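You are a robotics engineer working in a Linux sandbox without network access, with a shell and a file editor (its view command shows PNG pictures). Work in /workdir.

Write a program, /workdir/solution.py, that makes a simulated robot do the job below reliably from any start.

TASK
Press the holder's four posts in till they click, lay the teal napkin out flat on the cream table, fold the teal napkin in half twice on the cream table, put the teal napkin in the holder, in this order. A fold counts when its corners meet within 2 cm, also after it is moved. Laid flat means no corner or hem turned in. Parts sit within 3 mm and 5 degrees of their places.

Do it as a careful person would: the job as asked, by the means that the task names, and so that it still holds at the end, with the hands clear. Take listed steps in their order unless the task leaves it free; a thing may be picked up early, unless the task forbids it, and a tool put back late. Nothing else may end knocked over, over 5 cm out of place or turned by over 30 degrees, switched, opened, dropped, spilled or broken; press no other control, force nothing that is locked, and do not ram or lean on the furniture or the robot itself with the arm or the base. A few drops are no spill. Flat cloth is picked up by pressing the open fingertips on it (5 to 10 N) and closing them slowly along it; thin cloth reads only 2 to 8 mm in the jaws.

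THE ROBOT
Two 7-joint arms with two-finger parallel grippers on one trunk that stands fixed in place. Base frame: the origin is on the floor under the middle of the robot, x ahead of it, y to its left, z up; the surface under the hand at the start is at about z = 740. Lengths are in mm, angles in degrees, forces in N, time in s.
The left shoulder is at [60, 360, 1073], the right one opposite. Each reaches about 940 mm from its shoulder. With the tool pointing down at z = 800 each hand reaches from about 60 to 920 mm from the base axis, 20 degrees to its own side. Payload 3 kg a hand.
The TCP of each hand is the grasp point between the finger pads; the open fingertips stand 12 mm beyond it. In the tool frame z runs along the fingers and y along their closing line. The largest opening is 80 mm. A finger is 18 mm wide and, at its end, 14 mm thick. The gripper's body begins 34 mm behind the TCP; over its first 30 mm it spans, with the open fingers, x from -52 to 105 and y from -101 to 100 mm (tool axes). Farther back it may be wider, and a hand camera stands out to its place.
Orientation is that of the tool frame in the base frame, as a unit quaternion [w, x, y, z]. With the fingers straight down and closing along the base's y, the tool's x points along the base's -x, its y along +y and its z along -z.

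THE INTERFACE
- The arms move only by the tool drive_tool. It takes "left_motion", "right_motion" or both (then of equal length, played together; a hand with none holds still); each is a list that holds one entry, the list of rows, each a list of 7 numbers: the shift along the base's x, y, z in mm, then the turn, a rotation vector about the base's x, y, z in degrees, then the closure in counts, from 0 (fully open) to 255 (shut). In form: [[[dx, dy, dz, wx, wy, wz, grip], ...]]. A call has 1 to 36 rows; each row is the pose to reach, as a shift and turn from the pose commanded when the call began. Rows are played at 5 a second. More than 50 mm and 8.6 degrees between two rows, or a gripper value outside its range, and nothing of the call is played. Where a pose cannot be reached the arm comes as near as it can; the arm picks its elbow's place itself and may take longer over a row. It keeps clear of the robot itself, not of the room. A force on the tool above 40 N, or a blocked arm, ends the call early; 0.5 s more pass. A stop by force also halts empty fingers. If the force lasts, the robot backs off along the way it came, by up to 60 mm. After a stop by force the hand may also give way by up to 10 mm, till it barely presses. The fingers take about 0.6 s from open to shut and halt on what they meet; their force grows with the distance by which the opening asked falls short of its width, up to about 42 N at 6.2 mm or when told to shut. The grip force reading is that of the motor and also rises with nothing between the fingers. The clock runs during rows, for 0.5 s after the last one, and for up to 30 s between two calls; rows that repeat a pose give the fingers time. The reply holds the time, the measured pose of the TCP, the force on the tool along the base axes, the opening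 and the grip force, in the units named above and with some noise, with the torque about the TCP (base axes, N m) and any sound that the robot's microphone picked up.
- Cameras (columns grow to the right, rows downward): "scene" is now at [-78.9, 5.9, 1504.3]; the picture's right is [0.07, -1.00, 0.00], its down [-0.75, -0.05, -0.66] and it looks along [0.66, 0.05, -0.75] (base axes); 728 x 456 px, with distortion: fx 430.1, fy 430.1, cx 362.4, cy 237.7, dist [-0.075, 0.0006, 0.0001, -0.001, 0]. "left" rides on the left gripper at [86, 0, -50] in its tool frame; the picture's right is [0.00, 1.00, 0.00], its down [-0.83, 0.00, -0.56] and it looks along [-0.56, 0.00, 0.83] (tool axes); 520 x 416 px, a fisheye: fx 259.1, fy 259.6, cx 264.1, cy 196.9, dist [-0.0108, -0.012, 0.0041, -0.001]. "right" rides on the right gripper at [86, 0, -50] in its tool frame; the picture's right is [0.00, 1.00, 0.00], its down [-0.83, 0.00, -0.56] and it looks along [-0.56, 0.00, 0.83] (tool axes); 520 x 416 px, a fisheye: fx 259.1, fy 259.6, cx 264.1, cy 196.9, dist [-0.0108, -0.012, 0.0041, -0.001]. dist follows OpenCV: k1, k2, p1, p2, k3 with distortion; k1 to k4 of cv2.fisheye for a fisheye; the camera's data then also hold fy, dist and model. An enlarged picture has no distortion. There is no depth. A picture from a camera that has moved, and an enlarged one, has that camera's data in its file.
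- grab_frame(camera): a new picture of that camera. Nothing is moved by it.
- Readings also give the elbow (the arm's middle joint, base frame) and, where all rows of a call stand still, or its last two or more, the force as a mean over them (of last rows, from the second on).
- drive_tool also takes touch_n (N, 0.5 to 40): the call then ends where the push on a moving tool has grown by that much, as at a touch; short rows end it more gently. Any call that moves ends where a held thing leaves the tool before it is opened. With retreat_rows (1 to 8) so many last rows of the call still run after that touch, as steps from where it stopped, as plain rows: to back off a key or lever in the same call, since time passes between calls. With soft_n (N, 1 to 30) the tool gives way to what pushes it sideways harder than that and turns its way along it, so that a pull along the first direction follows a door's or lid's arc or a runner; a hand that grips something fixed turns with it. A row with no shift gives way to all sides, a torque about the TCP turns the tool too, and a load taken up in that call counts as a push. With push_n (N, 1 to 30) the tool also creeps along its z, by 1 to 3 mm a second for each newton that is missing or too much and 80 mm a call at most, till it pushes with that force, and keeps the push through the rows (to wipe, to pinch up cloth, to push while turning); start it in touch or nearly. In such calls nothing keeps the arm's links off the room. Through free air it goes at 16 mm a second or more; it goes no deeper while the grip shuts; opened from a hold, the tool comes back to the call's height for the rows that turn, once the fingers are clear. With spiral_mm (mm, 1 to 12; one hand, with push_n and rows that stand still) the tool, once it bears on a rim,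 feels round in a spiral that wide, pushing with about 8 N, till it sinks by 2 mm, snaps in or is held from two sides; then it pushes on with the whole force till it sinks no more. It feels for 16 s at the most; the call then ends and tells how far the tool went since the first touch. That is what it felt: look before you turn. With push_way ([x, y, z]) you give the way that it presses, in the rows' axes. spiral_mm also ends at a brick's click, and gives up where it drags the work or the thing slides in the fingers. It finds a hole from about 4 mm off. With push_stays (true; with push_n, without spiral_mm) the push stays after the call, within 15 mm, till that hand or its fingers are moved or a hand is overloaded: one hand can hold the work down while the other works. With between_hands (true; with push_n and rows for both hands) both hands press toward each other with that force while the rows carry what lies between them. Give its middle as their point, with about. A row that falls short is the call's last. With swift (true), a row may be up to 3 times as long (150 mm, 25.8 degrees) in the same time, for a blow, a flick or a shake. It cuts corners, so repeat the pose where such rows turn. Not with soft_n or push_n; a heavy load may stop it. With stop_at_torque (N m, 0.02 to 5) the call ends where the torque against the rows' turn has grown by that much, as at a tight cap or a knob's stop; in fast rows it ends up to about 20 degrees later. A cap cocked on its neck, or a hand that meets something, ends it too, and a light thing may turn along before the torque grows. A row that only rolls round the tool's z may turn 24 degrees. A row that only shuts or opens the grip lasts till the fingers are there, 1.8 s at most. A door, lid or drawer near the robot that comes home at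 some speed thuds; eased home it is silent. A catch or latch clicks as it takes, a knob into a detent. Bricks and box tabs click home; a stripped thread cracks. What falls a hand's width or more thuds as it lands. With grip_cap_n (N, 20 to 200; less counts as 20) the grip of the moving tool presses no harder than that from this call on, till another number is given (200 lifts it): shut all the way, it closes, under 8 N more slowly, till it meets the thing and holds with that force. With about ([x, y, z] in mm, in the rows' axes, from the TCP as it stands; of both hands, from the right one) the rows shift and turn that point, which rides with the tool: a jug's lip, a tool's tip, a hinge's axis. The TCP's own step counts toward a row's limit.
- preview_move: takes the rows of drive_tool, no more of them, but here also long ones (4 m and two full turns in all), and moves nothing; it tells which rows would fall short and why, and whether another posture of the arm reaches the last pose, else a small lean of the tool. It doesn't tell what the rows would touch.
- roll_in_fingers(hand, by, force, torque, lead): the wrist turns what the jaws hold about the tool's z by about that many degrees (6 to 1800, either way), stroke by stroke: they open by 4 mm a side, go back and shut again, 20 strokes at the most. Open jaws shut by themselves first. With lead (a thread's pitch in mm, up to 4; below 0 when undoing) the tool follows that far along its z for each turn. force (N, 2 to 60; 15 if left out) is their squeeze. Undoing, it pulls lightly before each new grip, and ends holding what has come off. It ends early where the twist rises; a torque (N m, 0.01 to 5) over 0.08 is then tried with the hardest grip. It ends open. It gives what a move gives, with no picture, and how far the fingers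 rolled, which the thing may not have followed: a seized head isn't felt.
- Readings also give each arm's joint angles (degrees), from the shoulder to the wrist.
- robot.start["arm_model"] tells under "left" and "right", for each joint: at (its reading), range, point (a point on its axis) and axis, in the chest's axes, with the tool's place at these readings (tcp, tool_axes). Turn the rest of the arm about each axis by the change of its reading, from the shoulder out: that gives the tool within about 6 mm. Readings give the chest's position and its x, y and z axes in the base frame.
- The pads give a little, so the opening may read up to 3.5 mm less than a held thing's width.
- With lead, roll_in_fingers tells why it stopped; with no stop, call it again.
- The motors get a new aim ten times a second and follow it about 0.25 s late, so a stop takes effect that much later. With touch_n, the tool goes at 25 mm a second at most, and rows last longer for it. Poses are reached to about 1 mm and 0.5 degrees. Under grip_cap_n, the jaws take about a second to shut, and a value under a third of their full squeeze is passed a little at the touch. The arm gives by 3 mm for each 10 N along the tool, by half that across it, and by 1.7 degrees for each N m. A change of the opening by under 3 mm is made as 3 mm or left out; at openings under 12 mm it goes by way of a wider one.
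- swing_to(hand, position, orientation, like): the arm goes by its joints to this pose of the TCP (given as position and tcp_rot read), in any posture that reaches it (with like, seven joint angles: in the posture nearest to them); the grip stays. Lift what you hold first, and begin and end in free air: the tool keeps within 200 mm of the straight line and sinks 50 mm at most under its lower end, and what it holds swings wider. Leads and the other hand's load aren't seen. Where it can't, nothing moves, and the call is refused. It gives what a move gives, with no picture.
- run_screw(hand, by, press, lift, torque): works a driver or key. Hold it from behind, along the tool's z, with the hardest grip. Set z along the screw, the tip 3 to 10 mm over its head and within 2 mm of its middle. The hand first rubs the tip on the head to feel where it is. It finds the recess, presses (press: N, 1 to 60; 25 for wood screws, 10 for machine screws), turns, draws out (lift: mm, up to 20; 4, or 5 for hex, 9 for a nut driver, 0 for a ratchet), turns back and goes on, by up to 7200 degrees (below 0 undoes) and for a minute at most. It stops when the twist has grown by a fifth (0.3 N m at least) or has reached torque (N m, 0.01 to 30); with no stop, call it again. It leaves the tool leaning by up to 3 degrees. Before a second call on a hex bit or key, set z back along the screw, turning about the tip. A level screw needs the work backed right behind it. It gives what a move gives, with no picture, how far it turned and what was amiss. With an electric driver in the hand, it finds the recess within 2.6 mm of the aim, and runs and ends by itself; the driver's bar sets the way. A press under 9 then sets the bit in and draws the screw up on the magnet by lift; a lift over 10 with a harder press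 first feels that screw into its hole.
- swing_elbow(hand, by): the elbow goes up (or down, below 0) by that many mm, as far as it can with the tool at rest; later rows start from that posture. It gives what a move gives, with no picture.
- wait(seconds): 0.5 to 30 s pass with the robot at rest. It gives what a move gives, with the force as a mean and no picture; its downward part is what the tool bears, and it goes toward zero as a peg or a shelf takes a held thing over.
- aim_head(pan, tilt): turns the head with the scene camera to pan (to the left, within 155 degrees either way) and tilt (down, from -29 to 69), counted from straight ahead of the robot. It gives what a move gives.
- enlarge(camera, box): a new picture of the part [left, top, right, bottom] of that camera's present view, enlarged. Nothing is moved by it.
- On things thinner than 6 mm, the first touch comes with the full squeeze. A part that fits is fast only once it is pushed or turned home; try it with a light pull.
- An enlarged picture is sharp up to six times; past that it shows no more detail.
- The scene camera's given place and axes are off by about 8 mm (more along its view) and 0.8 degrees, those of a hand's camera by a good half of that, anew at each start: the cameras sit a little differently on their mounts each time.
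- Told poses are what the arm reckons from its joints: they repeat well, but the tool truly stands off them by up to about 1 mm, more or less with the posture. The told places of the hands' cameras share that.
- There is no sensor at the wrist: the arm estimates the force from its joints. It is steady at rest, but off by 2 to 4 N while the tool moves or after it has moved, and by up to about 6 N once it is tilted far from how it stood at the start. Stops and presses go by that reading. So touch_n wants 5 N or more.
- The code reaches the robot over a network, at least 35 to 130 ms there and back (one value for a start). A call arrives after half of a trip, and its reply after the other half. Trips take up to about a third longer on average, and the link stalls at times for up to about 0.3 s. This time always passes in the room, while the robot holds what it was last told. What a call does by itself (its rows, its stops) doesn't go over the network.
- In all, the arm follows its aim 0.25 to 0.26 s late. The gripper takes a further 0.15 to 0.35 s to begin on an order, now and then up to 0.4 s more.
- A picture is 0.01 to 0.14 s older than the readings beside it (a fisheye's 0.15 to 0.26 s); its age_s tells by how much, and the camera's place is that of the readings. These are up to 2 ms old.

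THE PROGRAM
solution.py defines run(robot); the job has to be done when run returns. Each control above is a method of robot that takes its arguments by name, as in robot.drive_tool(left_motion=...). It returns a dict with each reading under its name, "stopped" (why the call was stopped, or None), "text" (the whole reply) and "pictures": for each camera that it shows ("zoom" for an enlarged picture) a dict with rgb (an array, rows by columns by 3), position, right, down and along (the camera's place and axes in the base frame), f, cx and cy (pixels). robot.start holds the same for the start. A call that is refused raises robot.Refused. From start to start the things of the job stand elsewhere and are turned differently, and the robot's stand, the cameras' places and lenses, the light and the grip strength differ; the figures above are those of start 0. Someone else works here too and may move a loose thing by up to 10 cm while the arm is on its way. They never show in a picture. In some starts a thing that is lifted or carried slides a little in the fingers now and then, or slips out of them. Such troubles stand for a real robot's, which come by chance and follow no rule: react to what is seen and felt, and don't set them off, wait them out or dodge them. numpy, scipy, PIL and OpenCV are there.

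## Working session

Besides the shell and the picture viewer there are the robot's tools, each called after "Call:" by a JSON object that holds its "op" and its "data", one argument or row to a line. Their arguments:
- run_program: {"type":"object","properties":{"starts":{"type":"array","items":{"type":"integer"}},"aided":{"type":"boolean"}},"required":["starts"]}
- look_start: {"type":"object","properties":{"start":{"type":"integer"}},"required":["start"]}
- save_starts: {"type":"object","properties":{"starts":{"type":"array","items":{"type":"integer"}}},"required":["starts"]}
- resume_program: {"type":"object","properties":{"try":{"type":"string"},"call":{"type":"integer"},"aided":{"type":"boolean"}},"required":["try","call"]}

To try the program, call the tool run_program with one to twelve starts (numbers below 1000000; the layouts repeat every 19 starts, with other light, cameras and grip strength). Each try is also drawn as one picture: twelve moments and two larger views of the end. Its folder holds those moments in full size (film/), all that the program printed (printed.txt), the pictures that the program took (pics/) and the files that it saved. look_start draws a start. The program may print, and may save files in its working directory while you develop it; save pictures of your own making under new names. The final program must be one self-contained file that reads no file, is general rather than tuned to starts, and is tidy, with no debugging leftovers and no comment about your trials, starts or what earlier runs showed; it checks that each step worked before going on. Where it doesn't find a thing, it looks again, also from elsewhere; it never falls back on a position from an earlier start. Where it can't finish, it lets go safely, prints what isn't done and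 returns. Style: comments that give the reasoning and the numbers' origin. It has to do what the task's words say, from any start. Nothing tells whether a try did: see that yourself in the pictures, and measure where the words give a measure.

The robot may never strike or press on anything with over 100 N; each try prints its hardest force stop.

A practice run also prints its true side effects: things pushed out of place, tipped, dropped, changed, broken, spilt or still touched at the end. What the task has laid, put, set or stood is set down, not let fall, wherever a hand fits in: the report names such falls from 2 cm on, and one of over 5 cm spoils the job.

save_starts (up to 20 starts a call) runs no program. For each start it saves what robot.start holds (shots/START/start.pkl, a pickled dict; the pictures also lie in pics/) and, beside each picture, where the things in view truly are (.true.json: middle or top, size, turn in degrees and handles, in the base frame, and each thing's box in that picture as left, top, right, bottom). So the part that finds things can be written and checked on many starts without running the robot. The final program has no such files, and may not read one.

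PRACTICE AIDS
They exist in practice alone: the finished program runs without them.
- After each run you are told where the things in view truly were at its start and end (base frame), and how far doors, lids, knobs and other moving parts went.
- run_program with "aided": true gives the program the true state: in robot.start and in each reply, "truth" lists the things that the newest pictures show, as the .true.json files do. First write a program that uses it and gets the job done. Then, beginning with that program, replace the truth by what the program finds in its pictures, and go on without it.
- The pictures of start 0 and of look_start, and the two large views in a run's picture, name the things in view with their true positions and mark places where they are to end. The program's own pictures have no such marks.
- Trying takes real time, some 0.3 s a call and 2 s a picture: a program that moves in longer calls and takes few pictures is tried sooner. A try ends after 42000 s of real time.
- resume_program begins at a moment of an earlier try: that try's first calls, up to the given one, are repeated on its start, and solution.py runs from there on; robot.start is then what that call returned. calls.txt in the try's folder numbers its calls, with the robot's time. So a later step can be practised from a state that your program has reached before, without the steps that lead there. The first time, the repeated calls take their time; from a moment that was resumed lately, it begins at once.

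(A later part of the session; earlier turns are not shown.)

View /workdir/v/a.png

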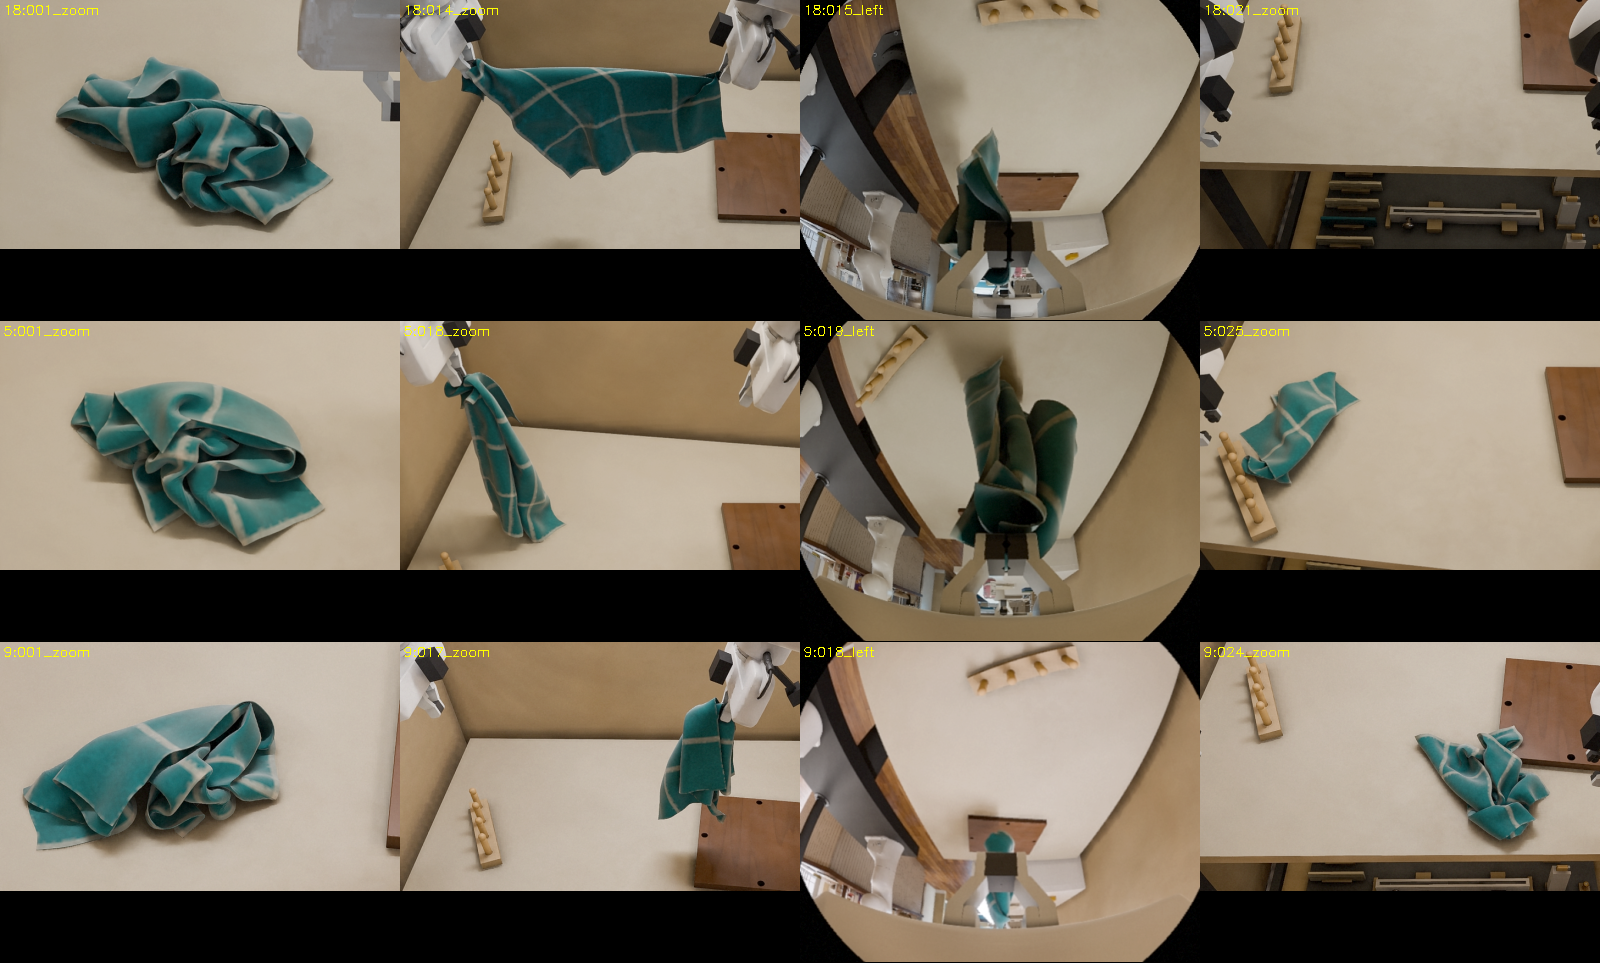

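```bash
cd /workdir && grep -h "elbow" runs/01[13]_*/log.txt | cut -c1-150 | head -30; cat src/layouts.py; python3 - <<'E'
import sys; sys.path.insert(0,'src')
from dev import *
np.set_printoptions(precision=0,suppress=True)
for s in range(19):
    print(s, layout(s))
E
```

```text
   elbow left 98 -> [248.2, 234.1, 1308.0] [28.9, 29.6, 13.7, 91.0, -8.6, 50.7, -109.8]
   elbow left 107 -> [232.0, 215.8, 1309.9] [30.1, 29.9, 27.4, 90.6, -15.0, 62.9, -106.4]
   elbow left 113 -> [261.9, 271.0, 1314.0] [14.6, 28.8, 24.9, 96.5, -16.8, 42.8, -105.0]
   elbow right -92 -> [262.1, -258.2, 1309.1] [22.0, 29.5, 13.2, 112.3, -10.1, 39.2, 6.9]
   elbow left 98 -> [261.9, 260.0, 1309.1] [16.0, 30.3, 28.9, 94.8, -19.4, 45.7, -103.7]
   elbow left 115 -> [243.9, 233.1, 1310.9] [24.2, 30.0, 29.6, 95.8, -20.1, 44.2, -103.1]
   elbow left 97 -> [292.0, 192.1, 1230.9] [30.8, 47.0, 17.7, 82.0, -16.0, 53.9, 8.3]
   elbow left 100 -> [197.0, 307.1, 1365.1] [-1.8, 14.3, 44.4, 115.9, -12.2, 54.3, -106.6]
   elbow left -95 -> [-34.0, 290.0, 1378.1] [-25.7, -34.8, 15.8, 124.2, 9.2, 89.5, -12.4]
   elbow left 97 -> [247.1, 231.1, 1307.9] [30.1, 29.6, 12.3, 90.5, -7.7, 51.5, -110.5]
   elbow left 107 -> [233.9, 216.9, 1309.9] [29.6, 30.2, 28.1, 90.6, -15.4, 63.0, -105.8]
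   elbow left 107 -> [218.1, 148.2, 1265.0] [47.6, 39.9, 18.2, 94.9, -15.4, 47.9, 8.9]
   elbow right 132 -> [-40.0, -291.1, 1376.1] [-21.9, -35.3, 18.7, 123.8, 10.5, 90.2, -6.6]
   elbow left 97 -> [260.0, 257.9, 1310.0] [17.1, 30.0, 27.7, 95.0, -18.9, 45.2, -103.7]
   elbow right -133 -> [285.9, -261.9, 1287.1] [21.6, 34.6, 5.8, 116.7, -6.2, 29.1, -41.1]
   elbow right -136 -> [273.9, -268.0, 1301.2] [20.8, 31.1, 7.0, 119.5, -7.5, 29.7, -41.4]
   elbow right -94 -> [264.2, -285.0, 1316.9] [14.4, 27.5, 15.0, 114.2, -10.7, 39.7, 51.2]
   elbow left 209 -> [297.0, 310.8, 1291.9] [5.7, 33.8, 18.1, 104.4, 54.6, 39.7, -113.3]
   elbow right -99 -> [267.9, -293.1, 1315.0] [10.6, 28.0, 19.2, 114.3, -14.6, 39.9, 53.9]
   elbow left 100 -> [197.0, 307.1, 1365.1] [-2.2, 14.4, 44.9, 115.9, -12.6, 54.4, -106.4]
   elbow left -92 -> [-35.0, 293.0, 1378.0] [-24.7, -34.7, 15.2, 124.2, 8.6, 89.4, -12.1]
import json, numpy as np
def layout(i):
    th={}; posts=[]
    for c in ['scene','left','right']:
        for x in json.load(open(f'/workdir/shots/{i}/pics/000_{c}.true.json'))['things']:
            if 'post' in x['name']:
                if x['centre'] not in posts: posts.append(x['centre'])
            else: th[x['name']]=x
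    th['posts']=posts
    return th
def rect(c,size,yaw):
    a=np.radians(yaw); u=np.array([np.cos(a),np.sin(a)]); v=np.array([-u[1],u[0]])
    return np.array([np.array(c[:2])+sx*u*size[0]/2+sy*v*size[1]/2 for sx,sy in [(-1,-1),(1,-1),(1,1),(-1,1)]])
0 {'napkin holder': {'name': 'napkin holder', 'centre': [604.0, -82.0, 749.0], 'size': [270.0, 270.0, 18.0], 'yaw': -96.0, 'tilt': 0, 'foot_top_z': [740.0, 758.0], 'box': [105, -50, 400, 154]}, 'teal napkin': {'name': 'teal napkin', 'centre': [692.0, 213.0, 761.0], 'corners': [[653.0, 93.0, 747.0], [778.0, 303.0, 748.0], [718.0, 358.0, 741.0], [602.0, 145.0, 752.0]], 'top_z': 816.0, 'own_corners': [[635.0, 243.0, 756.0], [653.0, 93.0, 747.0], [706.0, 264.0, 787.0], [718.0, 358.0, 741.0]], 'lies_open': 0.2, 'box': [367, 48, 485, 174]}, 'cream table': {'name': 'cream table', 'top': [720.0, 70.0, 740.0], 'size': [990.0, 690.0], 'yaw': -90.0}, 'holder': {'name': 'holder', 'top': [604.0, -82.0, 758.0], 'size': [228.0, 228.0], 'yaw': -96.0}, 'drilled block': {'name': 'drilled block', 'centre': [592.0, 456.0, 749.0], 'size': [40.0, 200.0, 18.0], 'yaw': -97.0, 'tilt': 0, 'foot_top_z': [740.0, 758.0], 'box': [472, 19, 547, 149]}, 'posts': [[518.0, 465.0, 778.0], [568.0, 459.0, 778.0], [617.0, 452.0, 778.0], [667.0, 446.0, 778.0]]}
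1 {'napkin holder': {'name': 'napkin holder', 'centre': [653.0, -169.0, 749.0], 'size': [270.0, 270.0, 18.0], 'yaw': 137.0, 'tilt': 0, 'foot_top_z': [740.0, 758.0], 'box': [128, 134, 306, 286]}, 'teal napkin': {'name': 'teal napkin', 'centre': [605.0, 169.0, 763.0], 'corners': [[598.0, 62.0, 753.0], [669.0, 75.0, 741.0], [602.0, 304.0, 750.0], [507.0, 269.0, 741.0]], 'top_z': 807.0, 'own_corners': [[535.0, 127.0, 744.0], [669.0, 75.0, 741.0], [593.0, 183.0, 806.0], [507.0, 269.0, 741.0]], 'lies_open': 0.19, 'box': [329, 160, 437, 242]}, 'cream table': {'name': 'cream table', 'top': [670.0, 20.0, 740.0], 'size': [990.0, 690.0], 'yaw': -90.0}, 'holder': {'name': 'holder', 'top': [653.0, -169.0, 758.0], 'size': [228.0, 228.0], 'yaw': 137.0}, 'drilled block': {'name': 'drilled block', 'centre': [505.0, 400.0, 749.0], 'size': [40.0, 200.0, 18.0], 'yaw': -102.0, 'tilt': 0, 'foot_top_z': [740.0, 758.0], 'box': [444, 115, 507, 211]}, 'posts': [[431.0, 416.0, 778.0], [480.0, 405.0, 778.0], [529.0, 394.0, 778.0], [578.0, 384.0, 778.0]]}
2 {'napkin holder': {'name': 'napkin holder', 'centre': [452.0, -187.0, 749.0], 'size': [270.0, 270.0, 18.0], 'yaw': 17.0, 'tilt': 0, 'foot_top_z': [740.0, 758.0], 'box': [17, -69, 259, 174]}, 'teal napkin': {'name': 'teal napkin', 'centre': [498.0, 251.0, 762.0], 'corners': [[467.0, 152.0, 751.0], [567.0, 194.0, 748.0], [486.0, 383.0, 759.0], [416.0, 355.0, 741.0]], 'top_z': 805.0, 'own_corners': [[417.0, 235.0, 749.0], [541.0, 153.0, 741.0], [486.0, 258.0, 794.0], [416.0, 355.0, 741.0]], 'lies_open': 0.19, 'box': [359, 25, 502, 152]}, 'cream table': {'name': 'cream table', 'top': [570.0, 70.0, 740.0], 'size': [990.0, 690.0], 'yaw': -90.0}, 'holder': {'name': 'holder', 'top': [452.0, -187.0, 758.0], 'size': [228.0, 228.0], 'yaw': 17.0}, 'drilled block':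 {'name': 'drilled block', 'centre': [552.0, 445.0, 749.0], 'size': [40.0, 200.0, 18.0], 'yaw': -78.0, 'tilt': 0, 'foot_top_z': [740.0, 758.0], 'box': [464, 74, 523, 189]}, 'posts': [[478.0, 430.0, 778.0], [527.0, 440.0, 778.0], [576.0, 450.0, 778.0], [625.0, 460.0, 778.0]]}
3 {'napkin holder': {'name': 'napkin holder', 'centre': [489.0, -148.0, 749.0], 'size': [270.0, 270.0, 18.0], 'yaw': 110.0, 'tilt': 0, 'foot_top_z': [740.0, 758.0], 'box': [29, -82, 295, 164]}, 'teal napkin': {'name': 'teal napkin', 'centre': [570.0, 209.0, 763.0], 'corners': [[546.0, 110.0, 751.0], [653.0, 167.0, 751.0], [553.0, 346.0, 747.0], [482.0, 321.0, 741.0]], 'top_z': 805.0, 'own_corners': [[502.0, 184.0, 741.0], [620.0, 110.0, 742.0], [523.0, 212.0, 777.0], [482.0, 321.0, 741.0]], 'lies_open': 0.18, 'box': [337, 27, 485, 158]}, 'cream table': {'name': 'cream table', 'top': [620.0, 70.0, 740.0], 'size': [990.0, 690.0], 'yaw': -90.0}, 'holder': {'name': 'holder', 'top': [489.0, -148.0, 758.0], 'size': [228.0, 228.0], 'yaw': 110.0}, 'drilled block': {'name': 'drilled block', 'centre': [462.0, 394.0, 749.0], 'size': [40.0, 200.0, 18.0], 'yaw': -105.0, 'tilt': 0, 'foot_top_z': [740.0, 758.0], 'box': [425, -29, 545, 135]}, 'posts': [[389.0, 413.0, 778.0], [438.0, 400.0, 778.0], [486.0, 388.0, 778.0], [534.0, 375.0, 778.0]]}
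4 {'napkin holder': {'name': 'napkin holder', 'centre': [570.0, -197.0, 749.0], 'size': [270.0, 270.0, 18.0], 'yaw': -166.0, 'tilt': 0, 'foot_top_z': [740.0, 758.0], 'box': [26, -87, 333, 174]}, 'teal napkin': {'name': 'teal napkin', 'centre': [587.0, 187.0, 760.0], 'corners': [[535.0, 103.0, 742.0], [649.0, 107.0, 749.0], [605.0, 323.0, 758.0], [552.0, 324.0, 743.0]], 'top_z': 805.0, 'own_corners': [[524.0, 158.0, 748.0], [614.0, 77.0, 743.0], [570.0, 203.0, 796.0], [542.0, 314.0, 743.0]], 'lies_open': 0.19, 'box': [392, 7, 535, 141]}, 'cream table': {'name': 'cream table', 'top': [670.0, 20.0, 740.0], 'size': [990.0, 690.0], 'yaw': -90.0}, 'holder': {'name': 'holder', 'top': [570.0, -197.0, 758.0], 'size': [228.0, 228.0], 'yaw': -166.0}, 'drilled block': {'name': 'drilled block', 'centre': [541.0, 347.0, 749.0], 'size': [40.0, 200.0, 18.0], 'yaw': -87.0, 'tilt': 0, 'foot_top_z': [740.0, 758.0], 'box': [477, 18, 546, 141]}, 'posts': [[466.0, 343.0, 778.0], [516.0, 346.0, 778.0], [566.0, 348.0, 778.0], [615.0, 351.0, 778.0]]}
5 {'napkin holder': {'name': 'napkin holder', 'centre': [602.0, -277.0, 749.0], 'size': [270.0, 270.0, 18.0], 'yaw': 7.0, 'tilt': 0, 'foot_top_z': [740.0, 758.0], 'box': [19, -58, 275, 183]}, 'teal napkin': {'name': 'teal napkin', 'centre': [506.0, 133.0, 764.0], 'corners': [[551.0, 59.0, 752.0], [564.0, 253.0, 751.0], [487.0, 221.0, 771.0], [419.0, 73.0, 752.0]], 'top_z': 815.0, 'own_corners': [[424.0, 162.0, 741.0], [468.0, 17.0, 742.0], [467.0, 158.0, 798.0], [529.0, 254.0, 741.0]], 'lies_open': 0.18, 'box': [373, -65, 532, 98]}, 'cream table': {'name': 'cream table', 'top': [620.0, 20.0, 740.0], 'size': [990.0, 690.0], 'yaw': -90.0}, 'holder': {'name': 'holder', 'top': [602.0, -277.0, 758.0], 'size': [228.0, 228.0], 'yaw': 7.0}, 'drilled block':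 {'name': 'drilled block', 'centre': [391.0, 373.0, 749.0], 'size': [40.0, 200.0, 18.0], 'yaw': -54.0, 'tilt': 0, 'foot_top_z': [740.0, 758.0]}, 'posts': [[330.0, 329.0, 778.0], [370.0, 358.0, 778.0], [411.0, 387.0, 778.0], [452.0, 417.0, 778.0]]}
6 {'napkin holder': {'name': 'napkin holder', 'centre': [557.0, -118.0, 749.0], 'size': [270.0, 270.0, 18.0], 'yaw': -16.0, 'tilt': 0, 'foot_top_z': [740.0, 758.0], 'box': [114, 41, 350, 259]}, 'teal napkin': {'name': 'teal napkin', 'centre': [541.0, 256.0, 763.0], 'corners': [[516.0, 155.0, 752.0], [591.0, 160.0, 742.0], [537.0, 389.0, 746.0], [446.0, 345.0, 741.0]], 'top_z': 805.0, 'own_corners': [[476.0, 239.0, 741.0], [591.0, 160.0, 742.0], [516.0, 258.0, 796.0], [446.0, 345.0, 741.0]], 'lies_open': 0.18, 'box': [392, 96, 508, 216]}, 'cream table': {'name': 'cream table', 'top': [670.0, 70.0, 740.0], 'size': [990.0, 690.0], 'yaw': -90.0}, 'holder': {'name': 'holder', 'top': [557.0, -118.0, 758.0], 'size': [228.0, 228.0], 'yaw': -16.0}, 'drilled block': {'name': 'drilled block', 'centre': [565.0, 449.0, 749.0], 'size': [40.0, 200.0, 18.0], 'yaw': -82.0, 'tilt': 0, 'foot_top_z': [740.0, 758.0], 'box': [484, 125, 534, 227]}, 'posts': [[491.0, 439.0, 778.0], [540.0, 446.0, 778.0], [590.0, 453.0, 778.0], [639.0, 460.0, 778.0]]}
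7 {'napkin holder': {'name': 'napkin holder', 'centre': [490.0, -12.0, 749.0], 'size': [270.0, 270.0, 18.0], 'yaw': 87.0, 'tilt': 0, 'foot_top_z': [740.0, 758.0], 'box': [76, -1, 376, 222]}, 'teal napkin': {'name': 'teal napkin', 'centre': [484.0, 291.0, 764.0], 'corners': [[458.0, 200.0, 742.0], [541.0, 198.0, 746.0], [493.0, 419.0, 743.0], [418.0, 423.0, 741.0]], 'top_z': 812.0, 'own_corners': [[411.0, 277.0, 741.0], [541.0, 198.0, 746.0], [450.0, 296.0, 812.0], [418.0, 423.0, 741.0]], 'lies_open': 0.18, 'box': [375, 60, 518, 184]}, 'cream table': {'name': 'cream table', 'top': [570.0, 120.0, 740.0], 'size': [990.0, 690.0], 'yaw': -90.0}, 'holder': {'name': 'holder', 'top': [490.0, -12.0, 758.0], 'size': [228.0, 228.0], 'yaw': 87.0}, 'drilled block': {'name': 'drilled block', 'centre': [541.0, 504.0, 749.0], 'size': [40.0, 200.0, 18.0], 'yaw': -102.0, 'tilt': 0, 'foot_top_z': [740.0, 758.0], 'box': [474, 104, 544, 221]}, 'posts': [[468.0, 519.0, 778.0], [517.0, 509.0, 778.0], [566.0, 498.0, 778.0], [614.0, 488.0, 778.0]]}
8 {'napkin holder': {'name': 'napkin holder', 'centre': [662.0, -166.0, 749.0], 'size': [270.0, 270.0, 18.0], 'yaw': -159.0, 'tilt': 0, 'foot_top_z': [740.0, 758.0], 'box': [81, 84, 303, 289]}, 'teal napkin': {'name': 'teal napkin', 'centre': [540.0, 145.0, 761.0], 'corners': [[574.0, 43.0, 742.0], [605.0, 221.0, 745.0], [530.0, 270.0, 743.0], [499.0, 68.0, 741.0]], 'top_z': 805.0, 'own_corners': [[470.0, 153.0, 741.0], [574.0, 43.0, 742.0], [544.0, 207.0, 798.0], [519.0, 263.0, 742.0]], 'lies_open': 0.16, 'box': [336, 72, 481, 183]}, 'cream table': {'name': 'cream table', 'top': [670.0, 20.0, 740.0], 'size': [990.0, 690.0], 'yaw': -90.0}, 'holder': {'name': 'holder', 'top': [662.0, -166.0, 758.0], 'size': [228.0, 228.0], 'yaw': -159.0}, 'drilled block':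 {'name': 'drilled block', 'centre': [541.0, 384.0, 749.0], 'size': [40.0, 200.0, 18.0], 'yaw': -111.0, 'tilt': 0, 'foot_top_z': [740.0, 758.0], 'box': [461, 75, 545, 201]}, 'posts': [[471.0, 411.0, 778.0], [518.0, 393.0, 778.0], [564.0, 375.0, 778.0], [611.0, 357.0, 778.0]]}
9 {'napkin holder': {'name': 'napkin holder', 'centre': [627.0, -216.0, 749.0], 'size': [270.0, 270.0, 18.0], 'yaw': -7.0, 'tilt': 0, 'foot_top_z': [740.0, 758.0], 'box': [95, 4, 354, 213]}, 'teal napkin': {'name': 'teal napkin', 'centre': [584.0, 126.0, 763.0], 'corners': [[571.0, 28.0, 753.0], [664.0, 64.0, 750.0], [577.0, 261.0, 741.0], [506.0, 239.0, 741.0]], 'top_z': 800.0, 'own_corners': [[520.0, 113.0, 741.0], [644.0, 35.0, 742.0], [511.0, 170.0, 769.0], [506.0, 239.0, 741.0]], 'lies_open': 0.17, 'box': [381, 34, 516, 164]}, 'cream table': {'name': 'cream table', 'top': [670.0, 20.0, 740.0], 'size': [990.0, 690.0], 'yaw': -90.0}, 'holder': {'name': 'holder', 'top': [627.0, -216.0, 758.0], 'size': [228.0, 228.0], 'yaw': -7.0}, 'drilled block': {'name': 'drilled block', 'centre': [658.0, 391.0, 749.0], 'size': [40.0, 200.0, 18.0], 'yaw': -69.0, 'tilt': 0, 'foot_top_z': [740.0, 758.0], 'box': [498, 102, 542, 202]}, 'posts': [[588.0, 363.0, 778.0], [634.0, 382.0, 778.0], [681.0, 400.0, 778.0], [727.0, 418.0, 778.0]]}
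10 {'napkin holder': {'name': 'napkin holder', 'centre': [660.0, -147.0, 749.0], 'size': [270.0, 270.0, 18.0], 'yaw': -4.0, 'tilt': 0, 'foot_top_z': [740.0, 758.0], 'box': [116, 110, 330, 277]}, 'teal napkin': {'name': 'teal napkin', 'centre': [615.0, 203.0, 764.0], 'corners': [[639.0, 83.0, 742.0], [681.0, 296.0, 743.0], [566.0, 335.0, 761.0], [567.0, 104.0, 752.0]], 'top_z': 809.0, 'own_corners': [[531.0, 192.0, 741.0], [639.0, 83.0, 742.0], [626.0, 292.0, 747.0], [586.0, 328.0, 741.0]], 'lies_open': 0.18, 'box': [372, 126, 502, 228]}, 'cream table': {'name': 'cream table', 'top': [670.0, 20.0, 740.0], 'size': [990.0, 690.0], 'yaw': -90.0}, 'holder': {'name': 'holder', 'top': [660.0, -147.0, 758.0], 'size': [228.0, 228.0], 'yaw': -4.0}, 'drilled block': {'name': 'drilled block', 'centre': [565.0, 346.0, 749.0], 'size': [40.0, 200.0, 18.0], 'yaw': -82.0, 'tilt': 0, 'foot_top_z': [740.0, 758.0], 'box': [467, 95, 527, 213]}, 'posts': [[491.0, 335.0, 778.0], [541.0, 342.0, 778.0], [590.0, 350.0, 778.0], [640.0, 357.0, 778.0]]}
11 {'napkin holder': {'name': 'napkin holder', 'centre': [669.0, -214.0, 749.0], 'size': [270.0, 270.0, 18.0], 'yaw': -94.0, 'tilt': 0, 'foot_top_z': [740.0, 758.0], 'box': [75, 28, 301, 226]}, 'teal napkin': {'name': 'teal napkin', 'centre': [649.0, 181.0, 763.0], 'corners': [[666.0, 65.0, 741.0], [703.0, 308.0, 753.0], [603.0, 307.0, 741.0], [594.0, 86.0, 751.0]], 'top_z': 804.0, 'own_corners': [[565.0, 176.0, 741.0], [666.0, 65.0, 741.0], [644.0, 150.0, 794.0], [603.0, 307.0, 741.0]], 'lies_open': 0.2, 'box': [373, 69, 499, 184]}, 'cream table': {'name': 'cream table', 'top': [770.0, 20.0, 740.0], 'size': [990.0, 690.0], 'yaw': -90.0}, 'holder': {'name': 'holder', 'top': [669.0, -214.0, 758.0], 'size': [228.0, 228.0], 'yaw': -94.0}, 'drilled block':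 {'name': 'drilled block', 'centre': [682.0, 357.0, 749.0], 'size': [40.0, 200.0, 18.0], 'yaw': -101.0, 'tilt': 0, 'foot_top_z': [740.0, 758.0], 'box': [460, 97, 530, 207]}, 'posts': [[608.0, 372.0, 778.0], [657.0, 362.0, 778.0], [706.0, 352.0, 778.0], [755.0, 342.0, 778.0]]}
12 {'napkin holder': {'name': 'napkin holder', 'centre': [530.0, -87.0, 749.0], 'size': [270.0, 270.0, 18.0], 'yaw': 88.0, 'tilt': 0, 'foot_top_z': [740.0, 758.0], 'box': [55, -27, 293, 174]}, 'teal napkin': {'name': 'teal napkin', 'centre': [564.0, 233.0, 761.0], 'corners': [[567.0, 114.0, 742.0], [653.0, 320.0, 750.0], [553.0, 374.0, 743.0], [495.0, 136.0, 752.0]], 'top_z': 803.0, 'own_corners': [[481.0, 232.0, 764.0], [567.0, 114.0, 742.0], [587.0, 325.0, 754.0], [542.0, 364.0, 741.0]], 'lies_open': 0.21, 'box': [321, 39, 473, 165]}, 'cream table': {'name': 'cream table', 'top': [620.0, 70.0, 740.0], 'size': [990.0, 690.0], 'yaw': -90.0}, 'holder': {'name': 'holder', 'top': [530.0, -87.0, 758.0], 'size': [228.0, 228.0], 'yaw': 88.0}, 'drilled block': {'name': 'drilled block', 'centre': [578.0, 418.0, 749.0], 'size': [40.0, 200.0, 18.0], 'yaw': -116.0, 'tilt': 0, 'foot_top_z': [740.0, 758.0], 'box': [426, 56, 518, 180]}, 'posts': [[510.0, 451.0, 778.0], [555.0, 429.0, 778.0], [600.0, 407.0, 778.0], [645.0, 385.0, 778.0]]}
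13 {'napkin holder': {'name': 'napkin holder', 'centre': [694.0, -195.0, 749.0], 'size': [270.0, 270.0, 18.0], 'yaw': -16.0, 'tilt': 0, 'foot_top_z': [740.0, 758.0], 'box': [119, 93, 319, 279]}, 'teal napkin': {'name': 'teal napkin', 'centre': [655.0, 217.0, 766.0], 'corners': [[632.0, 116.0, 751.0], [706.0, 115.0, 753.0], [667.0, 317.0, 795.0], [574.0, 306.0, 779.0]], 'top_z': 812.0, 'own_corners': [[589.0, 203.0, 741.0], [706.0, 115.0, 753.0], [639.0, 191.0, 812.0], [574.0, 306.0, 779.0]], 'lies_open': 0.16, 'box': [393, 141, 511, 226]}, 'cream table': {'name': 'cream table', 'top': [770.0, 20.0, 740.0], 'size': [990.0, 690.0], 'yaw': -90.0}, 'holder': {'name': 'holder', 'top': [694.0, -195.0, 758.0], 'size': [228.0, 228.0], 'yaw': -16.0}, 'drilled block': {'name': 'drilled block', 'centre': [674.0, 335.0, 749.0], 'size': [40.0, 200.0, 18.0], 'yaw': -79.0, 'tilt': 0, 'foot_top_z': [740.0, 758.0], 'box': [462, 139, 506, 238]}, 'posts': [[600.0, 321.0, 778.0], [650.0, 330.0, 779.0], [699.0, 339.0, 778.0], [748.0, 349.0, 778.0]]}
14 {'napkin holder': {'name': 'napkin holder', 'centre': [519.0, -75.0, 749.0], 'size': [270.0, 270.0, 18.0], 'yaw': 15.0, 'tilt': 0, 'foot_top_z': [740.0, 758.0], 'box': [92, 9, 352, 243]}, 'teal napkin': {'name': 'teal napkin', 'centre': [459.0, 200.0, 767.0], 'corners': [[512.0, 99.0, 741.0], [482.0, 342.0, 756.0], [405.0, 347.0, 741.0], [430.0, 108.0, 742.0]], 'top_z': 827.0, 'own_corners': [[388.0, 167.0, 745.0], [512.0, 99.0, 741.0], [444.0, 160.0, 820.0], [405.0, 347.0, 741.0]], 'lies_open': 0.17, 'box': [357, 44, 515, 168]}, 'cream table': {'name': 'cream table', 'top': [620.0, 70.0, 740.0], 'size': [990.0, 690.0], 'yaw': -90.0}, 'holder': {'name': 'holder', 'top': [519.0, -75.0, 758.0], 'size': [228.0, 228.0], 'yaw': 15.0}, 'drilled block':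 {'name': 'drilled block', 'centre': [542.0, 460.0, 749.0], 'size': [40.0, 200.0, 18.0], 'yaw': -89.0, 'tilt': 0, 'foot_top_z': [740.0, 758.0], 'box': [482, 112, 540, 218]}, 'posts': [[467.0, 458.0, 778.0], [517.0, 459.0, 778.0], [567.0, 461.0, 778.0], [617.0, 462.0, 778.0]]}
15 {'napkin holder': {'name': 'napkin holder', 'centre': [468.0, -175.0, 749.0], 'size': [270.0, 270.0, 18.0], 'yaw': -46.0, 'tilt': 0, 'foot_top_z': [740.0, 758.0], 'box': [54, -52, 326, 222]}, 'teal napkin': {'name': 'teal napkin', 'centre': [533.0, 186.0, 760.0], 'corners': [[522.0, 71.0, 751.0], [595.0, 81.0, 748.0], [591.0, 297.0, 744.0], [414.0, 277.0, 741.0]], 'top_z': 808.0, 'own_corners': [[474.0, 135.0, 746.0], [595.0, 81.0, 748.0], [514.0, 290.0, 769.0], [414.0, 277.0, 741.0]], 'lies_open': 0.23, 'box': [346, 56, 491, 202]}, 'cream table': {'name': 'cream table', 'top': [570.0, 20.0, 740.0], 'size': [990.0, 690.0], 'yaw': -90.0}, 'holder': {'name': 'holder', 'top': [468.0, -175.0, 758.0], 'size': [228.0, 228.0], 'yaw': -46.0}, 'drilled block': {'name': 'drilled block', 'centre': [567.0, 332.0, 749.0], 'size': [40.0, 200.0, 18.0], 'yaw': -92.0, 'tilt': 0, 'foot_top_z': [740.0, 758.0], 'box': [443, 110, 508, 223]}, 'posts': [[492.0, 334.0, 778.0], [542.0, 333.0, 778.0], [592.0, 331.0, 778.0], [641.0, 330.0, 778.0]]}
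16 {'napkin holder': {'name': 'napkin holder', 'centre': [546.0, -122.0, 749.0], 'size': [270.0, 270.0, 18.0], 'yaw': -94.0, 'tilt': 0, 'foot_top_z': [740.0, 758.0], 'box': [91, 56, 333, 248]}, 'teal napkin': {'name': 'teal napkin', 'centre': [467.0, 211.0, 762.0], 'corners': [[398.0, 146.0, 753.0], [501.0, 133.0, 766.0], [530.0, 323.0, 748.0], [435.0, 329.0, 744.0]], 'top_z': 805.0, 'own_corners': [[387.0, 223.0, 741.0], [462.0, 109.0, 742.0], [444.0, 224.0, 805.0], [435.0, 329.0, 744.0]], 'lies_open': 0.18, 'box': [379, 48, 504, 176]}, 'cream table': {'name': 'cream table', 'top': [570.0, 20.0, 740.0], 'size': [990.0, 690.0], 'yaw': -90.0}, 'holder': {'name': 'holder', 'top': [546.0, -122.0, 758.0], 'size': [228.0, 228.0], 'yaw': -94.0}, 'drilled block': {'name': 'drilled block', 'centre': [391.0, 355.0, 749.0], 'size': [40.0, 200.0, 18.0], 'yaw': -98.0, 'tilt': 0, 'foot_top_z': [740.0, 758.0], 'box': [453, -1, 548, 161]}, 'posts': [[317.0, 365.0, 778.0], [367.0, 358.0, 778.0], [416.0, 352.0, 778.0], [466.0, 345.0, 778.0]]}
17 {'napkin holder': {'name': 'napkin holder', 'centre': [789.0, -148.0, 749.0], 'size': [270.0, 270.0, 18.0], 'yaw': -139.0, 'tilt': 0, 'foot_top_z': [740.0, 758.0], 'box': [167, 147, 371, 302]}, 'teal napkin': {'name': 'teal napkin', 'centre': [638.0, 153.0, 761.0], 'corners': [[674.0, 39.0, 742.0], [673.0, 287.0, 743.0], [602.0, 302.0, 741.0], [596.0, 64.0, 742.0]], 'top_z': 810.0, 'own_corners': [[578.0, 132.0, 741.0], [674.0, 39.0, 742.0], [628.0, 227.0, 783.0], [602.0, 302.0, 741.0]], 'lies_open': 0.2, 'box': [383, 133, 497, 209]}, 'cream table': {'name': 'cream table', 'top': [770.0, 20.0, 740.0], 'size': [990.0, 690.0], 'yaw': -90.0}, 'holder': {'name': 'holder', 'top': [789.0, -148.0, 758.0], 'size': [228.0, 228.0], 'yaw': -139.0}, 'drilled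 block': {'name': 'drilled block', 'centre': [699.0, 372.0, 749.0], 'size': [40.0, 200.0, 18.0], 'yaw': -59.0, 'tilt': 0, 'foot_top_z': [740.0, 758.0], 'box': [488, 161, 509, 237]}, 'posts': [[635.0, 333.0, 778.0], [678.0, 359.0, 778.0], [720.0, 385.0, 778.0], [763.0, 410.0, 778.0]]}
18 {'napkin holder': {'name': 'napkin holder', 'centre': [729.0, -228.0, 749.0], 'size': [270.0, 270.0, 18.0], 'yaw': 179.0, 'tilt': 0, 'foot_top_z': [740.0, 758.0], 'box': [109, 211, 250, 305]}, 'teal napkin': {'name': 'teal napkin', 'centre': [659.0, 144.0, 759.0], 'corners': [[627.0, 26.0, 741.0], [770.0, 201.0, 750.0], [694.0, 284.0, 744.0], [570.0, 82.0, 741.0]], 'top_z': 806.0, 'own_corners': [[580.0, 145.0, 752.0], [627.0, 26.0, 741.0], [686.0, 213.0, 778.0], [682.0, 274.0, 741.0]], 'lies_open': 0.21, 'box': [310, 202, 418, 279]}, 'cream table': {'name': 'cream table', 'top': [770.0, 20.0, 740.0], 'size': [990.0, 690.0], 'yaw': -90.0}, 'holder': {'name': 'holder', 'top': [729.0, -228.0, 758.0], 'size': [228.0, 228.0], 'yaw': 179.0}, 'drilled block': {'name': 'drilled block', 'centre': [675.0, 385.0, 749.0], 'size': [40.0, 200.0, 18.0], 'yaw': -81.0, 'tilt': 0, 'foot_top_z': [740.0, 758.0], 'box': [432, 201, 471, 271]}, 'posts': [[601.0, 374.0, 778.0], [650.0, 382.0, 778.0], [700.0, 389.0, 778.0], [749.0, 397.0, 778.0]]}
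```

```bash
cd /workdir && python3 - <<'E'
import pickle
s=pickle.load(open('shots/0/start.pkl','rb'))
print([k for k in s])
import json
print(json.dumps(s['arm_model']['left'],default=lambda x:x.tolist())[:1500])
E
sed -n 1,12p runs/013_start15/calls.txt | cut -c1-200
```

```text
['stopped', 'text', 'time_s', 'left_position', 'left_tcp_rot', 'left_wrist_force', 'left_ft_torque', 'left_width', 'left_grasp_force', 'left_joint angles', 'left_elbow', 'right_position', 'right_tcp_rot', 'right_wrist_force', 'right_ft_torque', 'right_width', 'right_grasp_force', 'right_joint angles', 'right_elbow', 'chest position', 'chest axes', 'head pan, tilt', 'pictures', 'arm_model']
{"at": [-5.38, -28.71, 3.57, 158.27, 2.25, 50.47, -3.71], "range": [[-164.0, 164.0], [-99.0, 99.0], [-164.0, 164.0], [6.0, 174.0], [-164.0, 164.0], [-33.0, 179.0], [-209.0, 119.0]], "point": [[60.0, 360.0, 0.0], [60.0, 360.0, 0.0], [-91.1, 345.8, 277.2], [-18.8, 347.4, 316.7], [329.2, 366.5, 135.5], [329.2, 366.5, 135.5], [416.9, 372.1, 28.4]], "axis": [[0.0, 0.0, -1.0], [-0.0938, 0.9956, 0.0], [0.4783, 0.0451, -0.8771], [-0.0392, 0.9988, 0.0299], [-0.7691, -0.0493, 0.6373], [-0.0643, 0.9979, -0.0004], [0.001, 0.0004, 1.0]], "slides": [false, false, false, false, false, false, false], "tcp": [416.8, 372.1, -71.6], "tool_axes": [[-1.0, 0.0005, 0.001], [0.0005, 1.0, -0.0004], [-0.001, -0.0004, -1.0]]}
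1 2.8 s drive_tool
2 4.0 s aim_head
3 4.1 s grab_frame
4 4.8 s enlarge
5 9.3 s drive_tool
6 9.4 s grab_frame
7 12.8 s drive_tool
8 12.9 s grab_frame
9 16.5 s drive_tool
10 17.9 s swing_elbow
11 18.0 s grab_frame
12 23.9 s drive_tool
```

```bash
cd /workdir && for s in 15 7; do grep -n "stop:\|elbow\|handover\|DROPPED\|lying grip\|loose" runs/013_start$s/log.txt | grep -v "as much as was asked" | sed 's/  */ /g' | cut -c1-230 | head -14; echo; done
```

```text
5: elbow left 107 -> [233.9, 216.9, 1309.9] [29.6, 30.2, 28.1, 90.6, -15.4, 63.0, -105.8]
16:DROPPED [689.7 165.6]
21: loose [688.1 129.8 97.5] lying [694.1 131.8 276.5] 0.64 upright [665.4 147.3] 0.14 [([492.0, 334.0, 778.0], 0, -92.0), ([542.0, 332.0, 778.0], 0, -92.0), ([592.0, 330.0, 778.0], 0, -92.0), ([695.0, 132.0, 747.0], 90, -172.0)]
22: lying grip left <[691.5 154.2 753.5] yaw -84 lean [ 0. -0.]> <[690.7 154.3 753.8] yaw -84 lean [-0.4 0.1]> 12.7
23: handover <[468. 0. 930.] yaw -90 lean [ 0. -45.]> <[468. -28.6 949.4] yaw 0 lean [-0. 45.]> <[468.1 -29.1 949.9] yaw -0 lean [-0. 44.8]> 12.7 13.9 [-0.9 -0.2 0.7]
28: elbow left 107 -> [218.1, 148.2, 1265.0] [47.6, 39.9, 18.2, 94.9, -15.4, 47.9, 8.9]
76:DROPPED [406.2 53.9]
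81: loose [426.3 33.2 142.5] lying [429.3 33.7 141.5] 0.63 upright [400.9 24.9] 0.06 [([492.0, 334.0, 778.0], 0, -93.0), ([542.0, 332.0, 778.0], 0, -93.0), ([431.0, 33.0, 747.0], 90, -128.0), ([380.0, -259.0, 779.0], 0, 173.0)]
82: lying grip left <[446.9 19.7 753.5] yaw -218 lean [-0. 0.]> <[447.3 19.7 753.9] yaw -219 lean [ 0.2 -0.2]> 12.7
83: handover <[468. 0. 930.] yaw -90 lean [ 0. -45.]> <[468. -28.6 949.4] yaw 0 lean [-0. 45.]> <[468.2 -28.8 949.3] yaw 0 lean [-0.1 45. ]> 12.7 13.9 [-0.3 -0.6 1.3]
84: stop: stopped in row 8 (left hand): the arm was blocked (forearm on something outside); the commanded pose is now th {'left': <[ 455.7 212.6 1035.2] yaw -61 lean [ 0.3 -0. ]>}
112: stop: stopped in row 14 (left hand): the arm was blocked (forearm on something outside); the commanded pose is now t {'left': <[ 471.7 205.8 1127.7] yaw -16 lean [ 0.2 -0. ]>}
127: stop: stopped in row 2 (left hand): the force on the tool passed its limit at 40 N (the readings are from after the {'left': <[638.1 -35.9 792.8] yaw -35 lean [-0.2 -0.2]>}
129: stop: stopped in row 16 (left hand): the arm was blocked (forearm on something outside); the commanded pose is now t {'left': <[ 488. 262. 1158.6] yaw -10 lean [ 0.3 -0.5]>}

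5: elbow left 100 -> [197.0, 307.1, 1365.1] [-2.2, 14.4, 44.9, 115.9, -12.6, 54.4, -106.4]
7: elbow left -92 -> [-35.0, 293.0, 1378.0] [-24.7, -34.7, 15.2, 124.2, 8.6, 89.4, -12.1]
17:DROPPED [686.3 328.8]
22: loose [917.6 572.7 90. ] lying [921.6 558.2 90. ] 0.51 upright [922.8 555.9] 0.23 [([468.0, 520.0, 778.0], 0, -101.0), ([517.0, 510.0, 778.0], 0, -101.0), ([566.0, 500.0, 778.0], 0, -101.0), ([686.0, 299.0, 747.0], 90, 180.0)]
27: loose [917.6 572.7 90. ] lying [922.6 570.2 90. ] 0.48 upright [922.6 546.1] 0.21 [([468.0, 520.0, 778.0], 0, -101.0), ([517.0, 510.0, 778.0], 0, -101.0), ([566.0, 500.0, 778.0], 0, -101.0), ([686.0, 299.0, 747.0], 90, 180.0)]
32: loose [917.6 572.7 90. ] lying [922.1 560.7 90. ] 0.48 upright [922.8 535.4] 0.22 [([468.0, 520.0, 778.0], 0, -101.0), ([517.0, 510.0, 778.0], 0, -101.0), ([566.0, 500.0, 778.0], 0, -101.0), ([686.0, 299.0, 747.0], 90, 180.0)]
37: loose [917.6 572.7 90. ] lying [922.6 561.7 270. ] 0.49 upright [922.1 543.1] 0.22 [([468.0, 520.0, 778.0], 0, -101.0), ([517.0, 510.0, 778.0], 0, -101.0), ([566.0, 500.0, 778.0], 0, -101.0), ([686.0, 299.0, 747.0], 90, 180.0)
42: loose [917.6 572.7 90. ] lying [922.1 576.7 270. ] 0.47 upright [922.8 549.4] 0.21 [([468.0, 520.0, 778.0], 0, -101.0), ([517.0, 510.0, 778.0], 0, -101.0), ([566.0, 500.0, 778.0], 0, -101.0), ([686.0, 299.0, 747.0], 90, 180.0)
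47: loose [917.6 572.7 90. ] lying [922.6 580.2 89. ] 0.49 upright [921.8 550.1] 0.21 [([468.0, 520.0, 778.0], 0, -101.0), ([517.0, 510.0, 778.0], 0, -101.0), ([566.0, 500.0, 778.0], 0, -101.0), ([686.0, 299.0, 747.0], 90, 180.0)]
52: loose [917.6 572.7 90. ] lying [922.6 577.2 269. ] 0.49 upright [922.8 562.6] 0.22 [([468.0, 520.0, 778.0], 0, -101.0), ([517.0, 510.0, 778.0], 0, -101.0), ([566.0, 500.0, 778.0], 0, -101.0), ([686.0, 299.0, 747.0], 90, 180.0)
57: loose [917.6 572.7 90. ] lying [922.6 554.7 271. ] 0.48 upright [922.8 541.4] 0.21 [([468.0, 520.0, 778.0], 0, -101.0), ([517.0, 510.0, 778.0], 0, -101.0), ([566.0, 500.0, 778.0], 0, -101.0), ([686.0, 299.0, 747.0], 90, 180.0)
62: loose [917.6 572.7 90. ] lying [922.6 576.2 270. ] 0.46 upright [922.8 537.9] 0.21 [([468.0, 520.0, 778.0], 0, -101.0), ([517.0, 510.0, 778.0], 0, -101.0), ([566.0, 500.0, 778.0], 0, -101.0), ([686.0, 299.0, 747.0], 90, 180.0)
67: loose [917.6 572.7 90. ] lying [923.1 576.7 270. ] 0.51 upright [922.8 553.1] 0.21 [([468.0, 520.0, 778.0], 0, -101.0), ([517.0, 510.0, 778.0], 0, -101.0), ([566.0, 500.0, 778.0], 0, -101.0), ([686.0, 299.0, 747.0], 90, 180.0)
72: loose [917.6 572.7 90. ] lying [923.1 555.2 89. ] 0.49 upright [921.6 552.6] 0.2 [([468.0, 520.0, 778.0], 0, -101.0), ([517.0, 510.0, 778.0], 0, -101.0), ([566.0, 500.0, 778.0], 0, -101.0), ([686.0, 299.0, 747.0], 90, 180.0)]
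```

```bash
cd /workdir && cat > src/x4.py <<'E'
def st(rig,tag,h='left'): log(tag,rig.now['time_s'],rig.pose(h),'elb',np.array(rig.now[h+'_elbow']).round(),'j',np.array(rig.now[h+'_joint angles']).round())
def step(rig,goal,n,tag):
    s=rig.pose('left')
    for k in range(n):
        rig.go({'left':s.blend(goal,(k+1)/n)}); st(rig,tag)
        if rig.now['left_elbow'][1]>410:
            j=rig.now['left_joint angles']
            try:
                r=rig.note(rig.robot.swing_to(hand='left',position=list(map(float,rig.now['left_position'])),orientation=list(map(float,rig.now['left_tcp_rot'])),like=[35,30,15,100,-10,50,float(j[6])]))
                st(rig,'  swung')
            except rig.robot.Refused as e: log('refused',e)
def run(robot):
    room=Room(robot); rig=room.rig; room.table=np.array([570,20,0.])
    room.park(); st(rig,'park')
    step(rig,Pose([447,20,900],-218),4,'to pick')
    step(rig,Pose([447,20,850],-218),1,'down')
    step(rig,Pose([468,0,930],-90),3,'to offer')
    step(rig,tilted([468,0,930],-90,45),1,'tilt')
    step(rig,Pose([468,130,900],-90),1,'untilt')
    step(rig,PARK['left'],4,'park')
    for g in ([400,230,760+140],[400,230,1150],[360,230,1150],[360,230,1000],[780,230,900],[420,230,1150]):
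        step(rig,Pose(g,0),2,'cloth')
    step(rig,Pose([500,200,950],70),3,'pos yaw')
    step(rig,PARK['left'],3,'park')
E
python3 src/build.py x4.py
```

```text
1181 lines
```

Call:
{"op": "run_program", "data": {
  "starts": [15],
  "aided": true
}}

```text
start 15: the program ran to its end; ended at 60 s after 34 calls; force stops 0; side effects: none; picture: runs/014_start15/film.png
truly, at the start (base frame, mm): napkin holder middle [468.0, -175.0, 749.0], turned -46.0 degrees; beech post middle [492.0, 334.0, 778.0], turned -92.0 degrees; beech post middle [542.0, 333.0, 778.0], turned -92.0 degrees; beech post middle [592.0, 331.0, 778.0], turned -92.0 degrees; beech post middle [641.0, 330.0, 778.0], turned -92.0 degrees; teal napkin middle [533.0, 186.0, 760.0], its own corners [[474.0, 135.0, 746.0], [595.0, 81.0, 748.0], [514.0, 290.0, 769.0], [414.0, 277.0, 741.0]], 23% lying open; cream table top [570.0, 20.0, 740.0], turned -90.0 degrees; holder top [468.0, -175.0, 758.0], turned -46.0 degrees; drilled block middle [567.0, 332.0, 749.0], turned -92.0 degrees
truly, at the end (base frame, mm): napkin holder middle [468.0, -175.0, 749.0], turned -46.0 degrees; beech post middle [492.0, 334.0, 778.0], turned -92.0 degrees; beech post middle [542.0, 333.0, 778.0], turned -92.0 degrees; beech post middle [592.0, 331.0, 778.0], turned -92.0 degrees; beech post middle [641.0, 330.0, 778.0], turned -92.0 degrees; teal napkin middle [533.0, 186.0, 760.0], its own corners [[474.0, 135.0, 746.0], [595.0, 81.0, 748.0], [514.0, 290.0, 769.0], [414.0, 277.0, 741.0]], 23% lying open; cream table top [570.0, 20.0, 740.0], turned -90.0 degrees; holder top [468.0, -175.0, 758.0], turned -46.0 degrees; drink can ring pull middle [503.0, -623.0, 1024.0], turned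 to -0.0 degrees (shut 0.0, open 100.0); drink can middle [498.0, -620.0, 968.0], turned -120.0 degrees
truly, parts that move: drink can ring pull turns from 0 (shut) to 100 (open) degrees: -0 at the start, -0 to -0 on the way, -0 at the end
```

```bash
cd /workdir && sed 's/  */ /g; s/lean \[[^]]*\]//; s/\. / /g' runs/014_start15/log.txt | cut -c1-130
```

```text
park 2.8 <[ 430 380.3 1250 ] yaw -0 > elb [ -43 364 1383.] j [ 0 -33 -2 124 -1 89 -2.]
to pick 5.2 <[ 434.4 289.7 1162.4] yaw -55 > elb [ -35 393 1384.] j [ 16 -32 -4 137 -2 76 -42.]
to pick 7.5 <[ 437.7 200.5 1075.3] yaw -109 > elb [ 17 397 1395.] j [ 30 -24 -7 143 -3 61 -84.]
to pick 9.9 <[443.1 110 986.6] yaw -163 > elb [ 93 347 1398.] j [ 42 -9 -8 142 -2 47 -129.]
to pick 12.3 <[447 19.9 900.8] yaw -218 > elb [ 159 268 1370.] j [ 45 10 -4 134 1 36 -178.]
down 13.3 <[447 20.1 849.4] yaw -218 > elb [ 184 245 1352.] j [ 44 17 -3 134 2 29 -178.]
to offer 15.4 <[454.5 13.4 877.2] yaw -175 > elb [ 169 246 1359.] j [ 52 14 -10 133 5 33 -138.]
to offer 17.6 <[460.2 6.7 902.9] yaw -133 > elb [ 159 250 1364.] j [ 56 13 -14 130 5 38 -95.]
to offer 19.8 <[468.4 -0.2 929.1] yaw -90 > elb [ 150 250 1367.] j [ 63 12 -22 127 6 42 -53.]
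tilt 22.1 <[468.2 0.5 930.5] yaw -90 > elb [ 157 280 1374.] j [ 46 8 -10 136 83 36 -125.]
untilt 24.3 <[468.3 130.1 900 ] yaw -90 > elb [ 145 304 1383.] j [ 48 4 -19 143 2 33 -62.]
park 25.9 <[458 192.9 987.8] yaw -68 > elb [ 81 388 1398.] j [ 47 -14 -24 147 -8 47 -38.]
park 27.4 <[ 449 255.1 1075.1] yaw -45 > elb [ 18 432 1389.] j [ 38 -28 -22 144 -11 62 -21.]
 swung 28.9 <[ 448.9 254.8 1074.9] yaw -45 > elb [ 0 377 1394.] j [ 15 -26 -0 144 0 61 -30.]
park 30.5 <[ 439.8 317.7 1162.5] yaw -22 > elb [ -36 376 1385.] j [ 8 -32 -1 136 -1 76 -15.]
park 32.0 <[ 429.7 380.1 1250.9] yaw 0 > elb [ -45 365 1382.] j [ 1 -33 -3 124 -2 88 -2.]
cloth 33.8 <[ 415.2 305.2 1074.1] yaw -0 > elb [ -50 362 1381.] j [ 4 -34 4 151 2 63 6.]
cloth 35.6 <[399 230.2 900.8] yaw -0 > elb [ 65 340 1399.] j [ 9 -13 13 162 6 30 16.]
cloth 37.2 <[ 400.6 229.9 1025.3] yaw -0 > elb [ -30 359 1387.] j [ 10 -30 11 155 7 55 15.]
cloth 38.8 <[ 400 229.9 1149.9] yaw -0 > elb [ -61 366 1376.] j [ 9 -36 10 141 6 75 16.]
cloth 39.5 <[ 380.1 229.3 1149.5] yaw 0 > elb [ -80 370 1368.] j [ 10 -40 10 143 6 76 16.]
cloth 40.3 <[ 360.6 230.5 1150.1] yaw -0 > elb [ -99 376 1358.] j [ 11 -44 10 146 7 78 16.]
cloth 41.5 <[ 359.6 230.3 1075.8] yaw -0 > elb [ -90 374 1363.] j [ 11 -42 11 155 8 66 16.]
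cloth 42.7 <[ 359.8 230 1000 ] yaw -0 > elb [ -59 366 1377.] j [ 12 -36 13 163 9 53 16.]
cloth 44.7 <[570.6 230 949.2] yaw -0 > elb [ 174 337 1378.] j [ 4 6 11 130 -2 44 15.]
cloth 46.6 <[779.6 229.7 899.8] yaw 0 > elb [ 335 326 1246.] j [ 5 43 7 80 -6 57 13.]
cloth 48.8 <[ 599.5 230.5 1025 ] yaw -0 > elb [ 162 339 1383.] j [ 4 4 10 121 -1 55 14.]
cloth 50.8 <[ 419.8 229.6 1150.1] yaw -0 > elb [ -44 358 1383.] j [ 7 -33 10 138 6 74 15.]
pos yaw 52.3 <[ 446.6 219.3 1084.2] yaw 23 > elb [ -6 340 1392.] j [ 3 -26 16 142 8 63 37.]
pos yaw 53.9 <[ 473.3 210.2 1016.7] yaw 47 > elb [ 49 329 1398.] j [ -2 -16 22 143 7 51 61.]
pos yaw 55.5 <[500 200.2 949.4] yaw 70 > elb [ 120 330 1393.] j [ -5 -3 25 142 2 41 89.]
park 57.1 <[ 476.7 260.2 1050.1] yaw 47 > elb [ 28 334 1397.] j [ -4 -20 17 142 7 57 55.]
park 58.8 <[ 453.4 320.2 1150 ] yaw 23 > elb [ -25 342 1388.] j [ -4 -30 8 136 4 74 25.]
park 60.3 <[ 430 380.1 1250 ] yaw 0 > elb [ -45 359 1382.] j [ -2 -33 -1 124 -0 88 -3.]
```

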